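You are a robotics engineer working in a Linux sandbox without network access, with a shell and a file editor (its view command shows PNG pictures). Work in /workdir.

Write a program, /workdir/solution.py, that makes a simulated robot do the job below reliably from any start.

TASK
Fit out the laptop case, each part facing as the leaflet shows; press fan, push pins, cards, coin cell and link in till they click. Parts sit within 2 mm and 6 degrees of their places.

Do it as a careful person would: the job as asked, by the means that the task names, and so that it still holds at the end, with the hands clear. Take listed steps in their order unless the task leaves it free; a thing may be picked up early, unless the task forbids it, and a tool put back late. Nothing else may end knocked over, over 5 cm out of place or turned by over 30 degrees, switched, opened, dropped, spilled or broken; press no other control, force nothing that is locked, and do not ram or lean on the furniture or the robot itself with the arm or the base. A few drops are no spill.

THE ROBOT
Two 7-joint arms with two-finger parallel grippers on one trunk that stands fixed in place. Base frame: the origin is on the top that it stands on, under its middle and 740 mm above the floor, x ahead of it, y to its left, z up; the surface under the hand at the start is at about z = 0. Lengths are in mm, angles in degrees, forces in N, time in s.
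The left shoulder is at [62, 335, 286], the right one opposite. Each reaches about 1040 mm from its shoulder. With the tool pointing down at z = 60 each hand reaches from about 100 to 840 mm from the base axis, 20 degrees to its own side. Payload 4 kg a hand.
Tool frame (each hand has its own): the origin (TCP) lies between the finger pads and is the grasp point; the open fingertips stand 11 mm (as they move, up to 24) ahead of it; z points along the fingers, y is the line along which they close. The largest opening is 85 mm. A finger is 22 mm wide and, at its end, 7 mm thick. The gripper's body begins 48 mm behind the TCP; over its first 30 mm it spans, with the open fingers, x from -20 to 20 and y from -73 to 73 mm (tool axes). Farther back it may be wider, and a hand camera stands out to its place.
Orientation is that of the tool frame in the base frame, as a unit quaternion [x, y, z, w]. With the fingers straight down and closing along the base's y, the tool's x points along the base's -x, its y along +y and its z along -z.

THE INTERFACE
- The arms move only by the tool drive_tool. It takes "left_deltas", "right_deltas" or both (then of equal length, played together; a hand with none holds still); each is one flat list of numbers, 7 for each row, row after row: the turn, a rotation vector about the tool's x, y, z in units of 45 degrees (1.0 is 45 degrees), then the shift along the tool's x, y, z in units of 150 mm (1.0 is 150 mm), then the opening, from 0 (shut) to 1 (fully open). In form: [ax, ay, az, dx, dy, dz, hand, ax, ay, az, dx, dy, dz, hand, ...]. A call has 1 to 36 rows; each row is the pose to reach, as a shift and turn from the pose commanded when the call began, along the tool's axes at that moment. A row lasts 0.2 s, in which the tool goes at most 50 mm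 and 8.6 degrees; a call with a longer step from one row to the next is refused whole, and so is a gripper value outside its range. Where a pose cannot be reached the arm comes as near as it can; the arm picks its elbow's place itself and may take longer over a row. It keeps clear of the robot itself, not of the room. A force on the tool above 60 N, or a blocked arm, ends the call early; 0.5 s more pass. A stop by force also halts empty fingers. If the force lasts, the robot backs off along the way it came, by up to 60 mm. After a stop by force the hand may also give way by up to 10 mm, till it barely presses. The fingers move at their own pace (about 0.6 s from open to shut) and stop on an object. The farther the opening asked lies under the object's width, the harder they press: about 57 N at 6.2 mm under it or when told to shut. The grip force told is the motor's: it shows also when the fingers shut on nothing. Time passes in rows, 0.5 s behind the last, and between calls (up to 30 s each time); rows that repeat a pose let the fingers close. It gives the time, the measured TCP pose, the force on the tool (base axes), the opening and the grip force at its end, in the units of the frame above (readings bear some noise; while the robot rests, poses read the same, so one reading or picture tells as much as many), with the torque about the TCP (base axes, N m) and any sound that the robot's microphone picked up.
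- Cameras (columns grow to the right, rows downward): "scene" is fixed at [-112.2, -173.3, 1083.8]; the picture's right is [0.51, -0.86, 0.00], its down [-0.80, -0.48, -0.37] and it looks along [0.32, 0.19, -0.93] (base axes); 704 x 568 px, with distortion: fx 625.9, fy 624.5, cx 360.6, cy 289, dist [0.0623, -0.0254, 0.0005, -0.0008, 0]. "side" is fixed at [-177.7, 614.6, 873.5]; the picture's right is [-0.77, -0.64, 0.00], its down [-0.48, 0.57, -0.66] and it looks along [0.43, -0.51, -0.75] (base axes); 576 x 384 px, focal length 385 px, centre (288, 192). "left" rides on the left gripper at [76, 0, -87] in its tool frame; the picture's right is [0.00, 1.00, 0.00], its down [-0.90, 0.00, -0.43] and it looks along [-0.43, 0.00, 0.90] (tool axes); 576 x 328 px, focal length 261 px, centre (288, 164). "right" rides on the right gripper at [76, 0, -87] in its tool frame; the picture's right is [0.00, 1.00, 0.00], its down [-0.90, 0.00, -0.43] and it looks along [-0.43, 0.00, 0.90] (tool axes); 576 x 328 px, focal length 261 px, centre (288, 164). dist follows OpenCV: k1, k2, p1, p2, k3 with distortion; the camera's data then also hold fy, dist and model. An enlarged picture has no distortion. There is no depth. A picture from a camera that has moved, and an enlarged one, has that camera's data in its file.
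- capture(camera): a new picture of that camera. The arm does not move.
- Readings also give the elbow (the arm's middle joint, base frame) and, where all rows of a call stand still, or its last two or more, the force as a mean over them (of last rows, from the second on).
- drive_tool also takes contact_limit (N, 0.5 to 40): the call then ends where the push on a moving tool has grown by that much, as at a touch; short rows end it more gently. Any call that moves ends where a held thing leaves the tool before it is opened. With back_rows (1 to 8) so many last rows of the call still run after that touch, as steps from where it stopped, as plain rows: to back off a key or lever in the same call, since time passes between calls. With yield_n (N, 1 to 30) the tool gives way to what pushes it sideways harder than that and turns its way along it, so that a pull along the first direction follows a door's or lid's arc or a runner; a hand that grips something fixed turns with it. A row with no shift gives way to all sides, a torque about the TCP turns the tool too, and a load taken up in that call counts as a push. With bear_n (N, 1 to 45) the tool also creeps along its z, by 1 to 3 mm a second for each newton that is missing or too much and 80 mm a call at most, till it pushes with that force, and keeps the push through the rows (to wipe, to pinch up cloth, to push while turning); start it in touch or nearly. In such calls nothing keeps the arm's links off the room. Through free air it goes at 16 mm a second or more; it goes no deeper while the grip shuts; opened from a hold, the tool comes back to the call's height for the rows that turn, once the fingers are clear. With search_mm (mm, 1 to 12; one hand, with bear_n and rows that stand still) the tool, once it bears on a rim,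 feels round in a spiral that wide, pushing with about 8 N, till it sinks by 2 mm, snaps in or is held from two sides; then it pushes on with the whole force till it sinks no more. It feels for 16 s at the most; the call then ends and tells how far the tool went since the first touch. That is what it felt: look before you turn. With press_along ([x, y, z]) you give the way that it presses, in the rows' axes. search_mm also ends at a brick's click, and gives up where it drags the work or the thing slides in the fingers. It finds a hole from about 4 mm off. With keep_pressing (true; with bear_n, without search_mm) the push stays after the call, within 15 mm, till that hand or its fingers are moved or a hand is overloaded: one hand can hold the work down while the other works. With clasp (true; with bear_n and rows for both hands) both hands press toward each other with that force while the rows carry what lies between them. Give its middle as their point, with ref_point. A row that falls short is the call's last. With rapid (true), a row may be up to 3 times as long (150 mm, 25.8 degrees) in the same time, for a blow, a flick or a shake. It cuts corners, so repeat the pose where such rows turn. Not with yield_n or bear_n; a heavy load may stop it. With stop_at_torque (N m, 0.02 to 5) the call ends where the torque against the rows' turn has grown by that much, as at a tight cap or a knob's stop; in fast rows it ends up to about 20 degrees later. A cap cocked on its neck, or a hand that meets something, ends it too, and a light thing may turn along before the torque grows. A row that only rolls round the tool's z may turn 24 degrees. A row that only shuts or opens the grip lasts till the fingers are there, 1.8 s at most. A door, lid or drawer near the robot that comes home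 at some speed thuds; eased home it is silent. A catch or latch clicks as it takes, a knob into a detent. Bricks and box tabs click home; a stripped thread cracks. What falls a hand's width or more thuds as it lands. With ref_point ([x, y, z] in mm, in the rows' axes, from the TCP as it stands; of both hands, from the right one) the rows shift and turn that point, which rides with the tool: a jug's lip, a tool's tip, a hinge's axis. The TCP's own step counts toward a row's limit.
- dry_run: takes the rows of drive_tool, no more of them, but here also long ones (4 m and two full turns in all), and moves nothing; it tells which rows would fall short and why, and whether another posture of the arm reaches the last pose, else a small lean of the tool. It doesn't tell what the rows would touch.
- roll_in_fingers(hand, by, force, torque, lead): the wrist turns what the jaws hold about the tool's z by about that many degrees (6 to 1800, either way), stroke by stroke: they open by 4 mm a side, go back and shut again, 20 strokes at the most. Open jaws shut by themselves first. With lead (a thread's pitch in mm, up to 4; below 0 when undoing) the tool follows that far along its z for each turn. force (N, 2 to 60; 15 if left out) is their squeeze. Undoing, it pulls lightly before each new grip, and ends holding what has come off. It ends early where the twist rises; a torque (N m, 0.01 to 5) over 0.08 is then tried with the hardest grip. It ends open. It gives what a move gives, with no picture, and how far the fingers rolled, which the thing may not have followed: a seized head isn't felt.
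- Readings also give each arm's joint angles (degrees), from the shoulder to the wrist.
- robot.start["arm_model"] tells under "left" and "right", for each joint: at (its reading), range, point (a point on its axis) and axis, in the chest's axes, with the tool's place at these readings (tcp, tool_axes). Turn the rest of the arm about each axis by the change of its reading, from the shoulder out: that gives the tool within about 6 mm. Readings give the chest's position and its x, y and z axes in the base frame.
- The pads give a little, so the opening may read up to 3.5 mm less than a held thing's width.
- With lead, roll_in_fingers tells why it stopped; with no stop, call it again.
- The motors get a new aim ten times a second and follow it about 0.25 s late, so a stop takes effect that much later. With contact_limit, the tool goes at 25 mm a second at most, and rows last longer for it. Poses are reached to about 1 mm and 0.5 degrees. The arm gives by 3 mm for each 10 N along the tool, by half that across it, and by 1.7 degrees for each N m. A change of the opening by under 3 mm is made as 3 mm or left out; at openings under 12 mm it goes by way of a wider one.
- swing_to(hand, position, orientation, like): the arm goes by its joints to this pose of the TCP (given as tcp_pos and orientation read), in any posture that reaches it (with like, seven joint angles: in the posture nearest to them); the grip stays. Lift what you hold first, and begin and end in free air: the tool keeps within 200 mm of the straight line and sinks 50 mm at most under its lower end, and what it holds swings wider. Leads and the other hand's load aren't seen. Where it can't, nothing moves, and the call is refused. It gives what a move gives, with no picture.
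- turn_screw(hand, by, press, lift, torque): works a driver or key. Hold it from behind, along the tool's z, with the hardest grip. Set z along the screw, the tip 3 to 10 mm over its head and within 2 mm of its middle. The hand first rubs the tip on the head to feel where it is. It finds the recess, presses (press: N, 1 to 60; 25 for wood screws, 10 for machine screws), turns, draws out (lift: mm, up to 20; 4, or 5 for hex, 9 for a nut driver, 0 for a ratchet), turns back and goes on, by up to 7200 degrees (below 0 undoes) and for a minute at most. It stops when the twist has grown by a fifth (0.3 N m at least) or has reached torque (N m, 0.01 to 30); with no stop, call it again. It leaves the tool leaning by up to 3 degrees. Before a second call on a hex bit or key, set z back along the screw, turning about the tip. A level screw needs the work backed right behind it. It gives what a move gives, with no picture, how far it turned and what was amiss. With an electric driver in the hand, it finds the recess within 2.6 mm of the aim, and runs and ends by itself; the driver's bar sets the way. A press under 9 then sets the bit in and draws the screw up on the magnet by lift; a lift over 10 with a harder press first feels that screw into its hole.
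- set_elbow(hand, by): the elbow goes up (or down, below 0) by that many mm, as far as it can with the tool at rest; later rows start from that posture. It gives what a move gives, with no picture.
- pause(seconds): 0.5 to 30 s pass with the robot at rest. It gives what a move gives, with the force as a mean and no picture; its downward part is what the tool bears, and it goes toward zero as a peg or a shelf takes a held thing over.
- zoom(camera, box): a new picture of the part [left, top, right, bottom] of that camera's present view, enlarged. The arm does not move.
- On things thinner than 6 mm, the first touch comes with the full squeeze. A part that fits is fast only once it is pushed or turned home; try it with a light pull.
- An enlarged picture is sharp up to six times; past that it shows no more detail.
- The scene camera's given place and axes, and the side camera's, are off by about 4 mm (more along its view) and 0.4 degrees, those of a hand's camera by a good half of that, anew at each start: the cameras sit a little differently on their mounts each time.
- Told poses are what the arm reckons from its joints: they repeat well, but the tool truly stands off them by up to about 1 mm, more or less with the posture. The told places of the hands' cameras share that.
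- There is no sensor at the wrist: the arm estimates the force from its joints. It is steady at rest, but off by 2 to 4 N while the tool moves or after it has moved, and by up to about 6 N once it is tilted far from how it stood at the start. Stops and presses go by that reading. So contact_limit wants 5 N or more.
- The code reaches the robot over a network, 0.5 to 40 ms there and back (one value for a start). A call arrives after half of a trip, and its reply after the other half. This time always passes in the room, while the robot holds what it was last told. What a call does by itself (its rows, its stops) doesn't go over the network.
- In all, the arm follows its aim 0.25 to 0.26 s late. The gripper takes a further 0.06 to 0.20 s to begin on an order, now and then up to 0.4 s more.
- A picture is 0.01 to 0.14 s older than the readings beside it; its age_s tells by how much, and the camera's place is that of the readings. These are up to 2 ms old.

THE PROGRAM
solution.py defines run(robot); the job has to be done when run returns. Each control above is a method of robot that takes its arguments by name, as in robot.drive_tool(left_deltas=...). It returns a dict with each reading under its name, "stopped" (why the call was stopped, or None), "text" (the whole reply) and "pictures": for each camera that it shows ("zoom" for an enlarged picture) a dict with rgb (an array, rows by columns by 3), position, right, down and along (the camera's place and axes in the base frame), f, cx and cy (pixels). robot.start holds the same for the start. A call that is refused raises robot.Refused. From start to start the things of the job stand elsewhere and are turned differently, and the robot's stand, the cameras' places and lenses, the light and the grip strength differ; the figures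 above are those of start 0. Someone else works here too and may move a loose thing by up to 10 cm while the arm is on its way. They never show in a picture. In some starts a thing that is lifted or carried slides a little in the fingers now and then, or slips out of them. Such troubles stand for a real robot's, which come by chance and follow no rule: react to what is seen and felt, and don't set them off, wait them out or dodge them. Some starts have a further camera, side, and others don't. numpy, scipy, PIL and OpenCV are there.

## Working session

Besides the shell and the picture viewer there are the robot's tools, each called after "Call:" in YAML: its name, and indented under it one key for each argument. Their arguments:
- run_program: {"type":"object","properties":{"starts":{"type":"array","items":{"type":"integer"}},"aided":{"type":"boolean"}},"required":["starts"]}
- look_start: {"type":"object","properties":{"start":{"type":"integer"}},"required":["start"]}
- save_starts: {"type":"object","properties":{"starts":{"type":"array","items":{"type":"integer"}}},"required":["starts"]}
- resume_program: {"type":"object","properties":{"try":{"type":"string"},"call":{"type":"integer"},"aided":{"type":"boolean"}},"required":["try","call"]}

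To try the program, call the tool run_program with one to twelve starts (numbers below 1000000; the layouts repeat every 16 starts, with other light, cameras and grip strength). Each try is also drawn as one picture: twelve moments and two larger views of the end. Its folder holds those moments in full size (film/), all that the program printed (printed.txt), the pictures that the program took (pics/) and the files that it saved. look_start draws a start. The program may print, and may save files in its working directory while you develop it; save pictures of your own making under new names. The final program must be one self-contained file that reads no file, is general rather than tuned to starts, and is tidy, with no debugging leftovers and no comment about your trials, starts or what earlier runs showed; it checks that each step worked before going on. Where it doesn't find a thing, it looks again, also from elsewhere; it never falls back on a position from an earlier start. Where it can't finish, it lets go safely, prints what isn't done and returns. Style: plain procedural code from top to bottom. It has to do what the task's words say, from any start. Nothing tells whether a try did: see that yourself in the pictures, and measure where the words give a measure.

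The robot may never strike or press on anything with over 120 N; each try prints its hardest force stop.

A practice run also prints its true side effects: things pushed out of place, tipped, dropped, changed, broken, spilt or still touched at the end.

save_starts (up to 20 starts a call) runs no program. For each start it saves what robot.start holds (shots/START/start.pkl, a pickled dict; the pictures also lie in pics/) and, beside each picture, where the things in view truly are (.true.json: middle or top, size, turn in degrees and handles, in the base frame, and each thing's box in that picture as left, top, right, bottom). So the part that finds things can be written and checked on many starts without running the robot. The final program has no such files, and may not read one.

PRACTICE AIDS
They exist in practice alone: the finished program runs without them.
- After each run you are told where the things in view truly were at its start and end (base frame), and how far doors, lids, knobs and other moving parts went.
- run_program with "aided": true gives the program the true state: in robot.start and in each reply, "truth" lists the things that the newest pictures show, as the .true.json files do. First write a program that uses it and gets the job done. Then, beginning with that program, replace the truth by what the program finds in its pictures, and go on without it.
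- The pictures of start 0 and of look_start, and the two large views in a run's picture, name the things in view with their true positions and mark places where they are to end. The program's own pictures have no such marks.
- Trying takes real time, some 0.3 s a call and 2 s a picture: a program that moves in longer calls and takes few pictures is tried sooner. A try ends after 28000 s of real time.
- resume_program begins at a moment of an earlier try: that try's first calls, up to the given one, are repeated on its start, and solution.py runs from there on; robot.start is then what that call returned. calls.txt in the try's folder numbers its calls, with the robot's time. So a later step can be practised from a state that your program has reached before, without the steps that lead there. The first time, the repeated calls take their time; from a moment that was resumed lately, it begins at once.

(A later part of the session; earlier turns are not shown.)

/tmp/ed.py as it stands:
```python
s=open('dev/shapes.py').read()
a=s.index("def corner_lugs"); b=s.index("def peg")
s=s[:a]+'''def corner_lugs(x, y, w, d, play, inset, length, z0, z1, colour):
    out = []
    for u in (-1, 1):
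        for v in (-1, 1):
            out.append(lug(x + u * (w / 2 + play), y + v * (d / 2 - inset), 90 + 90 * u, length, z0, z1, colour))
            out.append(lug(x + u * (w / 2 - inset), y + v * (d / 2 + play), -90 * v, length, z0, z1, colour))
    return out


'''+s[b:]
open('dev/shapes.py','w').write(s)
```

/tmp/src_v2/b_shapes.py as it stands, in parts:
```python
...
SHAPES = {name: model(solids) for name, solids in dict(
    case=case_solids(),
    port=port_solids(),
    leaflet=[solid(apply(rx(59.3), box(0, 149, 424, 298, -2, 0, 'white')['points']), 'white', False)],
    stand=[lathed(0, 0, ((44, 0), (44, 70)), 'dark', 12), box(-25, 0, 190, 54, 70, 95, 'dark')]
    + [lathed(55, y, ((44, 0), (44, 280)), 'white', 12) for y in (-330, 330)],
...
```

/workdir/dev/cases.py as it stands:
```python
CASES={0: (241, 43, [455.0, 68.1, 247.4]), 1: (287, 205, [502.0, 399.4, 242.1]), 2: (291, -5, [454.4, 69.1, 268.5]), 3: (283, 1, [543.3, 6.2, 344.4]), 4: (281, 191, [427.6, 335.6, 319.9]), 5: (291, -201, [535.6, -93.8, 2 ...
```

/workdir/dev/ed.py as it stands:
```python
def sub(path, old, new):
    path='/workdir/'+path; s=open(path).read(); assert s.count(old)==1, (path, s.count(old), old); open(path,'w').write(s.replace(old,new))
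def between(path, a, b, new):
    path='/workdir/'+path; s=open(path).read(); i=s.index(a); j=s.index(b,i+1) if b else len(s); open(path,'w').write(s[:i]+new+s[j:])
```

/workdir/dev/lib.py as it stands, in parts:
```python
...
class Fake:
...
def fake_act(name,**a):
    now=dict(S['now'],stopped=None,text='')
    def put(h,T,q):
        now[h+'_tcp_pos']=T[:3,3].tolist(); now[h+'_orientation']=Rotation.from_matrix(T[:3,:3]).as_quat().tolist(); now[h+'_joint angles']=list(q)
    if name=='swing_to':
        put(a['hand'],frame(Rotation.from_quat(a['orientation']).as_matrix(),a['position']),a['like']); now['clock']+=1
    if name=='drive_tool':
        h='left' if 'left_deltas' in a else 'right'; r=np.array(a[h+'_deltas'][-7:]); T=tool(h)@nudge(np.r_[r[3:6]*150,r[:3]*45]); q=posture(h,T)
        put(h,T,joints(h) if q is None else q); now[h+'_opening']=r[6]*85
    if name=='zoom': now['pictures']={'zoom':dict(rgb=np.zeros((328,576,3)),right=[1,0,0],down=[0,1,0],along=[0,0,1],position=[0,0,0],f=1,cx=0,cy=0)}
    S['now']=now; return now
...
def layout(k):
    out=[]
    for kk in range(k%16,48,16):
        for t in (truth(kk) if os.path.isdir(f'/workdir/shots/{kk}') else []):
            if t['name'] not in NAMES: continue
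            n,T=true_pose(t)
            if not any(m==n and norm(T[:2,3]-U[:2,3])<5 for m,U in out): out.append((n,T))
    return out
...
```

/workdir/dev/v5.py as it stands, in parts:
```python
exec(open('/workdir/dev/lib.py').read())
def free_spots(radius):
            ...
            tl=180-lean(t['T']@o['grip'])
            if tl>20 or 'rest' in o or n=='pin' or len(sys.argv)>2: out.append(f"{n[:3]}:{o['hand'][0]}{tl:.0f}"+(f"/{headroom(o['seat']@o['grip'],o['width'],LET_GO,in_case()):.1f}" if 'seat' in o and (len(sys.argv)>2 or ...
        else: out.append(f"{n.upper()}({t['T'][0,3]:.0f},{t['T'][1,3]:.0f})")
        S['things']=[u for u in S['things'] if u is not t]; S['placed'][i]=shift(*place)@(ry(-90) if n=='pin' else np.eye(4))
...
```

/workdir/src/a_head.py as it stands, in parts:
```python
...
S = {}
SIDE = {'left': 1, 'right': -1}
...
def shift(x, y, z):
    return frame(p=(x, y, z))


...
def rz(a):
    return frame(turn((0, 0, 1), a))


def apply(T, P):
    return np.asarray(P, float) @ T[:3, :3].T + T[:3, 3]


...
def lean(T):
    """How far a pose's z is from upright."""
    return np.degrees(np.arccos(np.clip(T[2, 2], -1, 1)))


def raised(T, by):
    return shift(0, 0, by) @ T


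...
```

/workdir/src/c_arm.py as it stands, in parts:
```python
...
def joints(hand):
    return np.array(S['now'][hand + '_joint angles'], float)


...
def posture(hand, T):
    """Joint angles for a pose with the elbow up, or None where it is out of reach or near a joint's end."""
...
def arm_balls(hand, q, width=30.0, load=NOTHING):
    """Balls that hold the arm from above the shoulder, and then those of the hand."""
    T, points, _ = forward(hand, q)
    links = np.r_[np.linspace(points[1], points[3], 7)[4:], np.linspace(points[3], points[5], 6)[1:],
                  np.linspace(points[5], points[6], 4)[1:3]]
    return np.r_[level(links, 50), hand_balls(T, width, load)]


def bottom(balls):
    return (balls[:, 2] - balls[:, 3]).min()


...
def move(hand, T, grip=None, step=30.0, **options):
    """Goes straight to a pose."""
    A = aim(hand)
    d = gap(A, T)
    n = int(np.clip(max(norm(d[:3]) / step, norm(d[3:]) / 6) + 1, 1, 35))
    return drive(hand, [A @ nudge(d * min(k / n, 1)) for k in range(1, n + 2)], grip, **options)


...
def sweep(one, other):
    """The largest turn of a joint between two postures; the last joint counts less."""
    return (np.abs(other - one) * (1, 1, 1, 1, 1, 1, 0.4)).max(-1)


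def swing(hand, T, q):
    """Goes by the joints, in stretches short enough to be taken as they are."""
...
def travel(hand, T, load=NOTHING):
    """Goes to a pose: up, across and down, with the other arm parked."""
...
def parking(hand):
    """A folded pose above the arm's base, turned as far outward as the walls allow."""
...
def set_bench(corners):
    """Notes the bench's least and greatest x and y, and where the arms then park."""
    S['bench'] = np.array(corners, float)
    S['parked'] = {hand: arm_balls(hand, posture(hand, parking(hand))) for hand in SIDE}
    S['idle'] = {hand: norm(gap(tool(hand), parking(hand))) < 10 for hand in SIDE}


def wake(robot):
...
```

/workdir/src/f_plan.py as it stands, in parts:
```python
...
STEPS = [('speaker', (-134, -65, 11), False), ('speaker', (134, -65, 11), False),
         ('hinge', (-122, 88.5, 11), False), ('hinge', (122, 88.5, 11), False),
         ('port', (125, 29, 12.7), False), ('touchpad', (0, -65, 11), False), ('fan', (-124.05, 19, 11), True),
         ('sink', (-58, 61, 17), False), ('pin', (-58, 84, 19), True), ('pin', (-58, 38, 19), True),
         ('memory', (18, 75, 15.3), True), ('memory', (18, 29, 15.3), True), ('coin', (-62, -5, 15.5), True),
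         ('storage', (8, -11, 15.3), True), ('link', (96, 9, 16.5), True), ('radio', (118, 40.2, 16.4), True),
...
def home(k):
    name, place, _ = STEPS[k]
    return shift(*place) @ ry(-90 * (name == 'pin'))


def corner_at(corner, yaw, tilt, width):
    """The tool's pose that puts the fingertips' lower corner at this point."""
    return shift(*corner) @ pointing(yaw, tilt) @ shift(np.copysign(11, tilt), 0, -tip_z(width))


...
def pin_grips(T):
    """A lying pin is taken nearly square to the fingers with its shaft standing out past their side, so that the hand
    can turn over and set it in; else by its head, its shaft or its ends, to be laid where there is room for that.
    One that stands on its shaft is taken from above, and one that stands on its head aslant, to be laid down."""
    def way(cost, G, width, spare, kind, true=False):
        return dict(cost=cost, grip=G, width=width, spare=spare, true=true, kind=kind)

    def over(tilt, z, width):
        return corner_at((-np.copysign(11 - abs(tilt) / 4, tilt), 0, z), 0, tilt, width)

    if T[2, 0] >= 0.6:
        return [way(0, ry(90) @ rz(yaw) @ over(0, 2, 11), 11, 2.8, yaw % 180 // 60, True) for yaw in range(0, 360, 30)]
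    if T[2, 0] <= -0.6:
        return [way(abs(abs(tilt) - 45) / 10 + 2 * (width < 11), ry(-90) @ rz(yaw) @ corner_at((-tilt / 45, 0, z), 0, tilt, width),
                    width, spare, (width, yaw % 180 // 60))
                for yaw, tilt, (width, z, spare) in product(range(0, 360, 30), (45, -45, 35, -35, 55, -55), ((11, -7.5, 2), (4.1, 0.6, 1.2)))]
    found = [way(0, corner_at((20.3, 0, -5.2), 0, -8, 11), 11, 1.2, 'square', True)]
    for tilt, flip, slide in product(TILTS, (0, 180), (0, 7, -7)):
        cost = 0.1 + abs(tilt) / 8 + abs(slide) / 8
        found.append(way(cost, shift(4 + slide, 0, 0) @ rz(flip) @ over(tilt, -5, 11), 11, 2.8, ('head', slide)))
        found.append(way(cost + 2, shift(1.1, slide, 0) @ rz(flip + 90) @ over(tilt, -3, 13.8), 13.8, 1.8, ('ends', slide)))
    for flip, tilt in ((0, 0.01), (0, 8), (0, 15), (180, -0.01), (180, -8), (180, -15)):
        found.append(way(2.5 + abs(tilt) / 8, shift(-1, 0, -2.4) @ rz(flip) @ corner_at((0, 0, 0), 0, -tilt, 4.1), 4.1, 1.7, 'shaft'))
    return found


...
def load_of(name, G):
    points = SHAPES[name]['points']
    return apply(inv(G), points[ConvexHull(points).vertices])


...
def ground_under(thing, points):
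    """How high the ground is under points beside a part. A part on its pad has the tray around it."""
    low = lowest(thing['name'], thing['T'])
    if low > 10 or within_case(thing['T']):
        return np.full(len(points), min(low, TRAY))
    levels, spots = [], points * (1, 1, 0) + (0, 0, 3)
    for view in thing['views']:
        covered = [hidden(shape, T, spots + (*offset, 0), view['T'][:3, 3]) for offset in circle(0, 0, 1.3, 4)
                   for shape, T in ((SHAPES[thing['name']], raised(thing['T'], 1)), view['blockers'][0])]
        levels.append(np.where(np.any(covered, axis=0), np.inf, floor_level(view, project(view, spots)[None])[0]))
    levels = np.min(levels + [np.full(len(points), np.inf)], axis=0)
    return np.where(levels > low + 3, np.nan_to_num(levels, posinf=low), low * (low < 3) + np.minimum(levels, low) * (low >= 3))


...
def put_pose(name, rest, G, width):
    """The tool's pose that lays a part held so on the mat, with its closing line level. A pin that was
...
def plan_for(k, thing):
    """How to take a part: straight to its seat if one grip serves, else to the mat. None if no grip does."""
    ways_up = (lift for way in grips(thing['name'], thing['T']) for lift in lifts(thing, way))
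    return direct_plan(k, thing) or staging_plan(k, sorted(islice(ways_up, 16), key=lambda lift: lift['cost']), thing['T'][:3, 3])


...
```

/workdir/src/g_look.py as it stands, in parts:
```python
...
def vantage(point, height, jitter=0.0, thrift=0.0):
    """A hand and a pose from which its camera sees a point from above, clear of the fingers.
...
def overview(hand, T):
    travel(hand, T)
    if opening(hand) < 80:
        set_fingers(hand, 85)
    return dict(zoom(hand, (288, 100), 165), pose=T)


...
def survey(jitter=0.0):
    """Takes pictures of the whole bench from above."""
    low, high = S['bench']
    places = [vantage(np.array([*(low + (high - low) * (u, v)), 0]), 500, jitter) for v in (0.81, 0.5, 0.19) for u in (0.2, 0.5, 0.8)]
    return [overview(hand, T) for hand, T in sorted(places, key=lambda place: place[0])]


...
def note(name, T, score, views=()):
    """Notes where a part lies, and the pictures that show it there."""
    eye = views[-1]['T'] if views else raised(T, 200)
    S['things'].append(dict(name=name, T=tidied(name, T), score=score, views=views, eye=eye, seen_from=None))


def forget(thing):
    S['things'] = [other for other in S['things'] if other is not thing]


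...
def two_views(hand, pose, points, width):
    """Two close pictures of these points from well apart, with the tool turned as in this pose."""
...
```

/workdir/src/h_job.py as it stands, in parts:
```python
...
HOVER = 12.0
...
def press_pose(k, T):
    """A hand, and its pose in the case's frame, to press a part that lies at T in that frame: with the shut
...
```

```bash
cd /workdir; python3 - <<'E'
exec(open('/workdir/dev/ed.py').read())
sub('src/f_plan.py',"    return np.where(levels > low + 3, np.nan_to_num(levels, posinf=low), low * (low < 3) + np.minimum(levels, low) * (low >= 3))","    return np.where((levels > low + 3) & (levels < np.inf), levels, low)")
between('src/f_plan.py',"    for flip, tilt in ((0, 0.01)","    return found\n",'''    for tilt, flip in product((0.01, 8), (0, 180)):
        G = shift(-1 - tilt / 8, 0, -2.4) @ rz(flip) @ corner_at((0, 0, 0), 0, tilt if flip else -tilt, 4.1)
        found.append(way(2.5 + tilt / 8, G, 4.1, 1.7, 'shaft'))
''')
E
cat > dev/v9.py <<'E'
exec(open('/workdir/dev/lib.py').read())
def free_spots(radius,source):
    x,y=np.meshgrid(np.arange(*S['bench'][:,0],24),np.arange(*S['bench'][:,1],24)); P=np.stack([x,y,0*x],-1).reshape(-1,3); c=S['case'][:3,3]; d=np.abs(P-c)
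    ok=~((d[:,0]<120+radius)&(d[:,1]<174+radius))&~((d[:,0]<190+radius)&(d[:,1]<520+radius)&(d[:,1]>220-radius))&~((P[:,0]>c[0]+175-radius)&(d[:,1]<240+radius))
    ok&=(P[:,:2]>S['bench'][0]+radius).all(1)&(P[:,:2]<S['bench'][1]-radius).all(1)
    for b in ((0,0),(55,330),(55,-330)): ok&=norm(P[:,:2]-b,axis=1)>60+radius
    P=P[ok]; return P[np.argsort(norm(P-c,axis=1)+0.6*norm(P-source,axis=1))]
TR=dict(load=None,high=0,n=0,sweep=0)
def act(name,**a):
    if name=='swing_to':
        TR['n']+=1; TR['sweep']+=sweep(joints(a['hand']),np.array(a['like']))
        if TR['load'] is not None:
            for q in np.linspace(joints(a['hand']),a['like'],10): TR['high']=max(TR['high'],bottom(arm_balls(a['hand'],q,30,TR['load'])[-len(TR['load']):]))
    return fake_act(name,**a)
def look(*a): return None
def zoom(*a): return {}
def carry(hand,T,load):
    TR.update(load=load,high=0); n=TR['n']; travel(hand,T,load); TR['load']=None; return f"^{TR['high']:.0f}/{TR['n']-n}"
LEAF={0:175,10:192}
for k in map(int,sys.argv[1].split(',')):
    wake(Fake(k)); cx,cy=CASES[k][:2]; cx={0:236,2:283,10:233,13:285}.get(k,cx); cy={0:51,13:-201,4:199}.get(k,cy)
    S['case']=shift(cx,cy,0)@rz(-90); set_bench([(cx-390,cy-650),(cx+410,cy+650)]); S['leaflet']=S['case']@shift(0,LEAF.get(k,185),0)
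    for h in SIDE: swing(h,parking(h),posture(h,parking(h)))
    set_bench(S['bench']); TR.update(n=0,sweep=0)
    for n,T in layout(k): note(n,T,1)
    out=[]; t0=time.time(); survey()
    for i,(n,place,_) in enumerate(STEPS):
      try:
        overview(*vantage(S['case'][:3,3],370,thrift=1000))
        for _ in range(3):
            c=[t for t in S['things'] if t['name']==n]
            if not c: break
            O=[(plan_for(i,t),t) for t in c]; O.sort(key=lambda o:o[0]['cost'] if o[0] else 99); o,t=O[0]; forget(t)
            if not o: out.append(f"{n.upper()}({t['T'][0,3]:.0f},{t['T'][1,3]:.0f})"); break
            h=o['hand']; pose=t['T']@o['grip']; two_views(h,pose,apply(t['T'],SHAPES[n]['points']),o['width']); move(h,raised(pose,16),o['width'])
            load=load_of(n,o['grip']); s=f"{n[:3]}:{h[0]}{180-lean(pose):.0f}"
            if 'seat' in o:
                s+=carry(h,raised(S['case']@o['seat']@o['grip'],HOVER),load); 
                if TR['high']>55 or n=='pin' or len(sys.argv)>2: out.append(s)
                h,local=press_pose(i,o['seat']); two_views(h,S['case']@local,apply(S['case']@home(i),SHAPES[n]['points']),30); break
            s+=carry(h,raised(put_pose(n,o['rest'],o['grip'],o['width']),22),load); out.append(s+f">({o['rest'][0,3]:.0f},{o['rest'][1,3]:.0f})"); note(n,o['rest'],1)
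      except Failed as e: out.append(f'!!{n}:{e}'); TR['load']=None
      S['placed'][i]=home(i)
    print(k,*out,f"| swings {TR['n']} sweep {TR['sweep']:.0f} cpu {time.time()-t0:.0f}s",flush=True)
E
(python3 dev/v9.py 0,1,2,3,4,5,6,7 > /tmp/v9a.txt 2>&1 & python3 dev/v9.py 8,9,10,11,12,13,14,15 > /tmp/v9b.txt 2>&1; wait); cat /tmp/v9a.txt /tmp/v9b.txt
```

```text
0 hin:l36^35/2>(38,145) pin:r18^35/1>(470,-237) pin:r8^125/5 pin:r0^35/2>(61,146) pin:r8^50/5 | swings 197 sweep 7011 cpu 71s
1 hin:l30^35/2>(89,203) pin:r8^50/5 pin:r8^51/4 | swings 171 sweep 6161 cpu 36s
2 pin:r8^54/5 pin:l8^35/2>(108,-102) pin:l8^51/2 | swings 194 sweep 6876 cpu 29s
3 pin:l8^50/4 pin:r8^53/4 | swings 183 sweep 6486 cpu 40s
4 pin:r8^50/3 pin:l8^51/4 | swings 179 sweep 6390 cpu 24s
5 !!pin:there is no second view PIN(490,-387) | swings 128 sweep 4478 cpu 14s
6 hin:l30^35/2>(91,201) pin:r8^50/5 pin:r15^35/2>(113,129) pin:r8^50/4 | swings 170 sweep 5774 cpu 28s
7 hin:r8^35/3>(79,177) hin:l22^35/2>(79,177) pin:l8^51/2 pin:r8^125/4 | swings 176 sweep 6215 cpu 53s
8 !!pin:there is no clear way pin:r8^55/6 | swings 141 sweep 4963 cpu 52s
9 pin:r8^50/5 pin:l22^50/3>(120,118) pin:r8^50/4 | swings 171 sweep 6228 cpu 30s
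10 hin:l30^35/3>(35,175) !!sink:there is no clear way pin:l35^50/4>(57,151) pin:r8^50/4 pin:l8^50/5>(-63,151) pin:r8^50/4 | swings 207 sweep 7505 cpu 74s
11 hin:l30^35/4>(-45,167) !!touchpad:there is no clear way pin:r8^53/3 pin:r36^50/4>(-115,-145) !!pin:there is no clear way !!memory:there is no clear way !!memory:there is no clear way !!coin:there is no clear way !!storage:there is no clear way !!link:there is no clear way !!radio:there is no clear way !!battery:there is no clear way | swings 113 sweep 3989 cpu 91s
12 hin:l22^35/2>(93,193) pin:l8^50/3 pin:r8^35/1>(116,72) pin:r8^51/3 | swings 159 sweep 5451 cpu 43s
13 pin:r8^54/4 pin:r8^55/3 | swings 163 sweep 5807 cpu 14s
14 pin:r8^50/3 pin:l0^35/2>(106,78) pin:r8^50/4 | swings 185 sweep 6651 cpu 14s
15 pin:r8^54/3 pin:r0^35/2>(513,-489) pin:r8^54/3 | swings 158 sweep 5385 cpu 16s
```

```bash
cd /workdir; wc -l src/*.py dev/*.py; cat src/a_head.py src/b_shapes.py
```

```text
    96 src/a_head.py
   202 src/b_shapes.py
   298 src/c_arm.py
   130 src/d_see.py
   181 src/e_find.py
   254 src/f_plan.py
   205 src/g_look.py
   299 src/h_job.py
    77 src/i_run.py
    61 dev/ba.py
    46 dev/ba2.py
    33 dev/base.py
    23 dev/cal.py
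     1 dev/cases.py
    16 dev/e1.py
    17 dev/e2.py
    22 dev/e3.py
    56 dev/e4.py
    26 dev/e5.py
    33 dev/e6.py
    20 dev/e7.py
    39 dev/e8.py
     4 dev/ed.py
    29 dev/edges.py
   167 dev/kin.py
    64 dev/lib.py
    47 dev/mk.py
    44 dev/models.py
    38 dev/parts.py
     6 dev/parts0.py
    28 dev/pv.py
    33 dev/r1.py
    20 dev/rp.py
   116 dev/see.py
     4 dev/sh.py
    87 dev/shapes.py
    46 dev/t1.py
    26 dev/t2.py
    23 dev/t3.py
   109 dev/tail.py
    25 dev/util.py
     5 dev/v1.py
     8 dev/v2.py
    19 dev/v3.py
    20 dev/v4.py
    20 dev/v5.py
     8 dev/v6.py
    14 dev/v7.py
     7 dev/v8.py
    44 dev/v9.py
  3196 total
"""Fits out the laptop case in the leaflet's order, guided by the hand cameras.

Every thing is a small model of convex bodies. Models are found in overview pictures, fitted to the edges
of close pictures, and then picked, set on their seats, pressed and checked one after the other.
Lengths are in mm and angles in degrees; poses are 4 x 4 matrices in the base frame.
"""
from itertools import islice, product

import cv2
import numpy as np
from numpy.linalg import inv, norm
from scipy.sparse.csgraph import dijkstra
from scipy.spatial import ConvexHull
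from scipy.spatial.transform import Rotation

S = {}
SIDE = {'left': 1, 'right': -1}
OTHER = {'left': 'right', 'right': 'left'}


class Failed(Exception):
    """A step did not work; the caller looks again and tries anew."""


class Refusal(Failed):
    """The robot would not take an order."""


# ---------------------------------------------------------------- poses

def turn(axis, degrees=1.0):
    return cv2.Rodrigues(np.asarray(axis, float) * np.radians(degrees))[0]


def rotvec(R):
    return Rotation.from_matrix(R).as_rotvec(degrees=True)


def frame(R=np.eye(3), p=(0, 0, 0)):
    T = np.eye(4)
    T[:3, :3], T[:3, 3] = R, p
    return T


def shift(x, y, z):
    return frame(p=(x, y, z))


def rx(a):
    return frame(turn((1, 0, 0), a))


def ry(a):
    return frame(turn((0, 1, 0), a))


def rz(a):
    return frame(turn((0, 0, 1), a))


def apply(T, P):
    return np.asarray(P, float) @ T[:3, :3].T + T[:3, 3]


def gap(A, B):
    """The shift and the turn that lead from pose A to pose B, in A's axes."""
    D = inv(A) @ B
    return np.r_[D[:3, 3], rotvec(D[:3, :3])]


def nudge(d):
    return frame(turn(d[3:]), d[:3])


def unit(v):
    return v / (norm(v, axis=-1, keepdims=True) + 1e-9)


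def heading(v):
    return np.degrees(np.arctan2(v[1], v[0]))


def lean(T):
    """How far a pose's z is from upright."""
    return np.degrees(np.arccos(np.clip(T[2, 2], -1, 1)))


def raised(T, by):
    return shift(0, 0, by) @ T


def pointing(yaw, tilt=0.0):
    """A tool that points down with its camera toward yaw; a tilt above 0 swings the fingers toward the camera."""
    return rz(yaw) @ ry(-tilt) @ rx(180)


# ---------------------------------------------------------------- models

def solid(points, colour, crisp=True):
    """A convex body with its planes and edges. Only a crisp body shows edges inside its outline."""
    points = np.asarray(points, float)
    hull = ConvexHull(points)
    planes, face = np.unique(hull.equations.round(4) + 0.0, axis=0, return_inverse=True)
    edges = []
    for i, (corners, neighbours) in enumerate(zip(hull.simplices, hull.neighbors)):
        for k, j in enumerate(neighbours):
            if i < j and face[i] != face[j]:
                one, other = planes[face[i], :3], planes[face[j], :3]
                edges.append([*points[np.delete(corners, k)].ravel(), *one, *other, crisp and one @ other < 0.75])
    return dict(points=points, planes=planes, edges=np.array(edges), colour=colour)


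def oblong(x, y, w, d):
    return np.array([(-w, -d), (w, -d), (w, d), (-w, d)]) / 2 + (x, y)


def circle(x, y, r, n=24):
    a = np.arange(n) * 2 * np.pi / n
    return np.c_[np.cos(a), np.sin(a)] * r * (1 + 3.3 / n ** 2) + (x, y)


def rounded(w, d, radii):
    """An oblong with its corners rounded, counterclockwise from the upper right one."""
    corners = []
    for k, (corner, r) in enumerate(zip(((1, 1), (-1, 1), (-1, -1), (1, -1)), radii)):
        a = np.radians(90 * k + np.linspace(0, 90, 5))
        corners.append(np.multiply(corner, (w / 2 - r, d / 2 - r)) + r * np.c_[np.cos(a), np.sin(a)])
    return np.vstack(corners)


def level(outline, z):
    return np.c_[outline, np.full(len(outline), z)]


def prism(outline, z0, z1, colour):
    return solid(np.r_[level(outline, z0), level(outline, z1)], colour)


def level_rings(rings, n):
    return np.vstack([level(circle(0, 0, r, n), z) for r, z in rings])


def lathed(x, y, rings, colour, n=24):
    return solid(level_rings(rings, n) + (x, y, 0), colour, False)


def box(x, y, w, d, z0, z1, colour, bevel=0.0):
    if not bevel:
        return prism(oblong(x, y, w, d), z0, z1, colour)
    b = 2 * bevel
    rings = [(w - b, d - b, z) for z in (z0, z1)]
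    rings += [(w - u, d - v, z) for u, v in ((0, b), (b, 0)) for z in (z0 + bevel, z1 - bevel)]
    return solid(np.vstack([level(oblong(x, y, u, v), z) for u, v, z in rings]), colour, False)


def mark(outline, z, colour):
    """A print, or the rim of a hole, on a level face."""
    points, up = level(outline, z), np.tile((0, 0, 1, 0, 0, 1, 1), (len(outline), 1))
    return dict(prism(outline, z - 0.2, z + 0.01, colour), edges=np.c_[points, np.roll(points, 1, 0), up])


def lug(x, y, facing, length, z0, z1, colour):
    """A chamfered guide whose inner face is at (x, y) and looks along the given angle."""
    side = [(0, z0), (-2, z0), (-2, z1), (-1.2, z1), (0, z1 - 1.6)]
    points = [(u, v, z) for u, z in side for v in (-length / 2, length / 2)]
    return solid(apply(shift(x, y, 0) @ rz(facing), points), colour)


def corner_lugs(x, y, w, d, play, inset, length, z0, z1, colour):
    lugs = []
    for u in (-1, 1):
        for v in (-1, 1):
            lugs.append(lug(x + u * (w / 2 + play), y + v * (d / 2 - inset), 90 + 90 * u, length, z0, z1, colour))
            lugs.append(lug(x + u * (w / 2 - inset), y + v * (d / 2 + play), -90 * v, length, z0, z1, colour))
    return lugs


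def peg(x, y, top):
    return lathed(x, y, ((1.6, FLOOR), (1.6, top - 2), (0.6, top)), 'dark', 12)


def model(solids):
    joined = {key: np.vstack([s[key] for s in solids]) for key in ('points', 'planes', 'edges')}
    return dict(joined, solids=solids, first=np.cumsum([0] + [len(s['planes']) for s in solids[:-1]]))


FLOOR, BOARD = 11.0, 13.5


def case_solids():
    """The case in its jig: x to the right and y upward as in the leaflet, z from the bench."""
    s = [box(0, 0.7, 347, 238.6, 0, 8, 'orange'), box(0, 1, 316, 210, 8, FLOOR, 'grey'), box(0, 36, 176, 126, FLOOR, BOARD, 'dark')]
    for y in (75, 29):
        s += [mark(oblong(18, y, 65.8, 27.8), 15.3, 'dark'), box(18, y + 17.25, 55.7, 3.5, BOARD, 15.8, 'white')]
        s += corner_lugs(18, y, 68, 30, 0.25, 3, 5.1, BOARD, 18.1, 'white')
    s += [mark(oblong(8, -11, 77.8, 19.8), 15.3, 'dark'), box(50.45, -11, 4, 10, BOARD, 15.8, 'white')]
    s += corner_lugs(8, -11, 80, 22, 0.25, 3, 5.1, BOARD, 18.1, 'white')
    s += [prism(circle(-62, -5, 9.5), BOARD, 15.5, 'white')]
    s += [box(-58, 61, 23.9, 23.9, BOARD, 16.85, 'green'), mark(oblong(-58, 61, 12.1, 10.1), 16.95, 'metal')]
    s += [box(81.5, 9, 12, 12, 14.7, 16.5, 'white'), lug(73.7, 9, 0, 8.1, 14.7, 19.3, 'white')]
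    s += [box(125, y, 39.7, d, FLOOR, 12.7, 'grey') for y, d in ((65, 7.7), (25, 19.6), (-7, 7.7))]
    s += [peg(110, y, 19.1) for y in (65, -7)]
    s += corner_lugs(-124.05, 19, 52, 52, 0.4, 4.5, 8, FLOOR, 16, 'grey')
    s += corner_lugs(0, -65, 84, 40, 0.35, 3.5, 6, FLOOR, 13.45, 'grey')
    for u in (-1, 1):
        s += [prism(circle(-58, 61 + 23 * u, 5.05), BOARD, 17, 'yellow'), mark(circle(-58, 61 + 23 * u, 2.3), 17, 'dark')]
        s += [lug(-58, 61 + 30.35 * u, -90 * u, 10.1, BOARD, 20.05, 'white')]
        s += [lug(79.5, 9 + 7.3 * u, -90 * u, 6.1, 14.7, 19.3, 'white'), lug(-140.05, 61 + 8.5 * u, -90 * u, 8, FLOOR, 16, 'grey')]
        s += [peg(u * x, y, 18.7) for x, y in ((135, 88.5), (109, 88.5), (134, -37), (134, -93))]
        s += [box(72 * u, -65, 11.7, 39.7, FLOOR, 14.3, 'grey'), lug(98.5 * u, -81, 90 + 90 * u, 14, FLOOR, 19, 'grey')]
        s += [box(158 * u, 1, 4, 208, 8, 20, 'dark', 0.6), box(0, 0.85 + 105.35 * u, 320.2, 4, 8, 20, 'dark', 0.6)]
        for v in (-1, 1):
            s += [lug(-62 + 7.25 * u, -5 + 7.25 * v, heading((-u, -v)), 5, BOARD, 17.8, 'white')]
            s += [lug(-58 + 16.35 * u, 61 + 25 * v, 90 + 90 * u, 6.1, BOARD, 20.05, 'white')]
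            s += [lug(84 * u, -65 + 27.5 * v, -90 * v, 14, FLOOR, 19, 'grey')]
            s += [box(165 * u, 0.8 + 94.2 * v, 6.55, 26.1, 8, 15.05, 'white'), box(146.5 * u, 0.8 + 113.2 * v, 26.1, 6.55, 8, 15.05, 'white')]
    return s


def port_solids():
    s = [box(0, 0, 44, 84, 0, 1.6, 'green'), box(-7, 11.2, 19.9, 27.9, 1.6, 3.7, 'dark'), box(-7, 28.5, 10, 3.5, 1.6, 4.1, 'white')]
    s += corner_lugs(-7, 11.2, 22, 30, 0.3, 3, 5.1, 1.6, 6.55, 'white')
    s += [box(-14.5, -20, 12, 12, 1.6, 3.8, 'white'), lug(-6.7, -20, 180, 8.1, 1.6, 6.6, 'white')]
    s += [lug(-12.5, -20 + 7.3 * v, -90 * v, 6.1, 1.6, 6.6, 'white') for v in (-1, 1)]
    s += [box(16.2, y, 11.9, 13.8, 1.6, 7.4, 'metal') for y in (-26.4, 0, 26.4)]
    return s + [mark(circle(-15, y, 2.05), 1.6, 'hole') for y in (-36, 36)]


SHAPES = {name: model(solids) for name, solids in dict(
    case=case_solids(),
    port=port_solids(),
    leaflet=[solid(apply(rx(59.3), box(0, 149, 424, 298, -2, 0, 'white')['points']), 'white', False)],
    stand=[lathed(0, 0, ((44, 0), (44, 70)), 'dark', 12), box(-25, 0, 190, 54, 70, 95, 'dark')]
    + [lathed(55, y, ((44, 0), (44, 280)), 'white', 12) for y in (-330, 330)],
    speaker=[box(0, 0, 21.9, 44, 0, 8.9, 'black', 1.2), mark(oblong(0, 0, 14.1, 28.1), 9.1, 'metal'),
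             mark(oblong(0, 0, 8, 20), 9.12, 'black')]
    + [s for y in (-28, 28) for s in (prism(circle(0, y, 6.2), 0, 4, 'blue'), mark(circle(0, y, 2), 4, 'hole'))],
    hinge=[box(0, 3.5, 39.6, 17.8, 0, 2, 'metal', 0.3), box(0, 1.2, 13.9, 13.1, 2, 8.6, 'metal'),
           solid([(x, y, z) for x in (-19.9, 19.9) for y, z in circle(9.85, 5, 3.5)], 'dark')]
    + [mark(circle(x, 0, 2.35), 2, 'hole') for x in (-13, 13)],
    touchpad=[box(0, 0, 84, 40, 0, 1.6, 'blue'), box(0, 0, 6, 24, 1.6, 3.4, 'white')]
    + [box(x, 0, 14.1, 14.1, 1.6, 2.9, 'dark') for x in (-18, 18)],
    fan=[prism(rounded(52, 52, (1, 1, 5, 5)), 0, 8.8, 'black'), mark(oblong(0, 23.45, 50, 5), 9, 'yellow'),
         mark(circle(0, -2.05, 7.85), 9.1, 'metal')],
    sink=[box(0, 0, 31.6, 59.8, 0, 2, 'metal', 0.3), mark(oblong(0, 0, 26.1, 26.1), 2.1, 'orange'),
          box(-40.1, 0, 104.1, 10, 2.4, 5.7, 'orange', 0.8), box(-66, 0, 51.7, 15.8, -5.9, 2.4, 'orange')]
    + [mark(circle(0, y, 2.8), 2, 'hole') for y in (-23, 23)],
    pin=[solid(apply(ry(90), level_rings(rings, n)), 'white', False)
         for rings, n in ((((5.3, 0), (5.5, 0.2), (5.5, 7.8), (5.3, 8)), 24), (((2.05, 0), (2.05, -4.2), (1.05, -5.8)), 16))],
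    memory=[box(0, 0, 68, 30, 0, 1.6, 'green'), mark(oblong(-0.2, 13.35, 65.3, 3.2), 1.6, 'yellow')]
    + [box(x, -1.95, 12, 16, 1.6, 4.1, 'dark') for x in (-24, -8, 8, 24)],
    coin=[lathed(0, 0, ((9.6, 0), (9.9, 0.3), (9.9, 2.9), (9.6, 3.2)), 'metal', 32),
          mark(oblong(0, 0, 8, 1.7), 3.2, 'dark'), mark(oblong(0, 0, 1.7, 8), 3.2, 'dark')],
    storage=[box(0, 0, 80.1, 22, 0, 1.6, 'red'), mark(oblong(38.2, 0.2, 3.5, 19.2), 1.6, 'yellow'),
             box(20, 0, 14, 14, 1.6, 3.9, 'dark'), box(-13.55, 0, 38.1, 15.1, 1.6, 4.1, 'white')],
    link=[box(0, 0, 44, 13.9, 0, 3.3, 'orange')] + [box(x, 0, 12, 11.9, 3.3, 5.6, 'black') for x in (-14.5, 14.5)],
    radio=[box(0, 0, 22.1, 30, 0, 1.6, 'blue'), mark(oblong(-0.2, 13.35, 19.3, 3.2), 1.6, 'yellow'),
           box(0, -2.85, 19, 21, 1.6, 4.1, 'metal')],
    battery=[box(0, 0, 195.9, 53.6, 0, 6, 'black', 0.6), box(107, 17.4, 5.6, 9.7, 1.4, 5, 'white'),
             mark(oblong(64.1, 18.4, 60, 15.9), 6.3, 'black')]
    + [mark(oblong(x, -7.3, 87.6, 38.4), 6, 'metal') for x in (-51.05, 51.05)]).items()}


def tip_z(opening):
    """How far the fingertips stand ahead of the TCP."""
    return np.sqrt(57.49 ** 2 - (opening / 2 - 5.7) ** 2) - 33.0


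def finger_solids(opening):
    """In the tool's frame: the two layers of each finger's pad, and last the two links that carry them."""
    outline = rounded(22, 37.5, (6, 6, 0.5, 0.5)) + (0, tip_z(opening) - 18.75)
    layers = [(s * (opening / 2 + a), s * (opening / 2 + b)) for a, b in ((0, 1.55), (1.55, 6.6)) for s in (-1, 1)]
    pads = [solid([(x, y, z) for x, z in outline for y in ys], 'dark') for ys in layers]
    return pads + [box(0, s * (opening / 2 + 15), 30, 34, -70, tip_z(opening) - 33, 'dark') for s in (-1, 1)]


def crossings(shape, points, eye):
    """For each point and each body: where the line from the point (0) to the eye (1) enters and leaves it."""
    planes = shape['planes'].astype(np.float32)
    at_point = np.float32(points) @ planes[:, :3].T + planes[:, 3] + 0.06
    slope = np.float32(eye - points) @ planes[:, :3].T
    t = -at_point / np.where(np.abs(slope) < 1e-6, 1e-6, slope)
    enter = np.maximum.reduceat(np.where(slope < -1e-6, t, 0), shape['first'], axis=1).clip(0)
    leave = np.minimum.reduceat(np.where(slope < -1e-6, 1, t), shape['first'], axis=1)
    return enter, leave


def hidden(shape, T, points, eye):
    enter, leave = crossings(shape, apply(inv(T), points), apply(inv(T), eye))
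    return (enter < leave).any(1)


def distances(shape, T, points):
    """How far each point is from a shape at the least; below 0 inside it."""
    beyond = apply(inv(T), points) @ shape['planes'][:, :3].T + shape['planes'][:, 3]
    return np.maximum.reduceat(beyond, shape['first'], axis=1).min(1)
```

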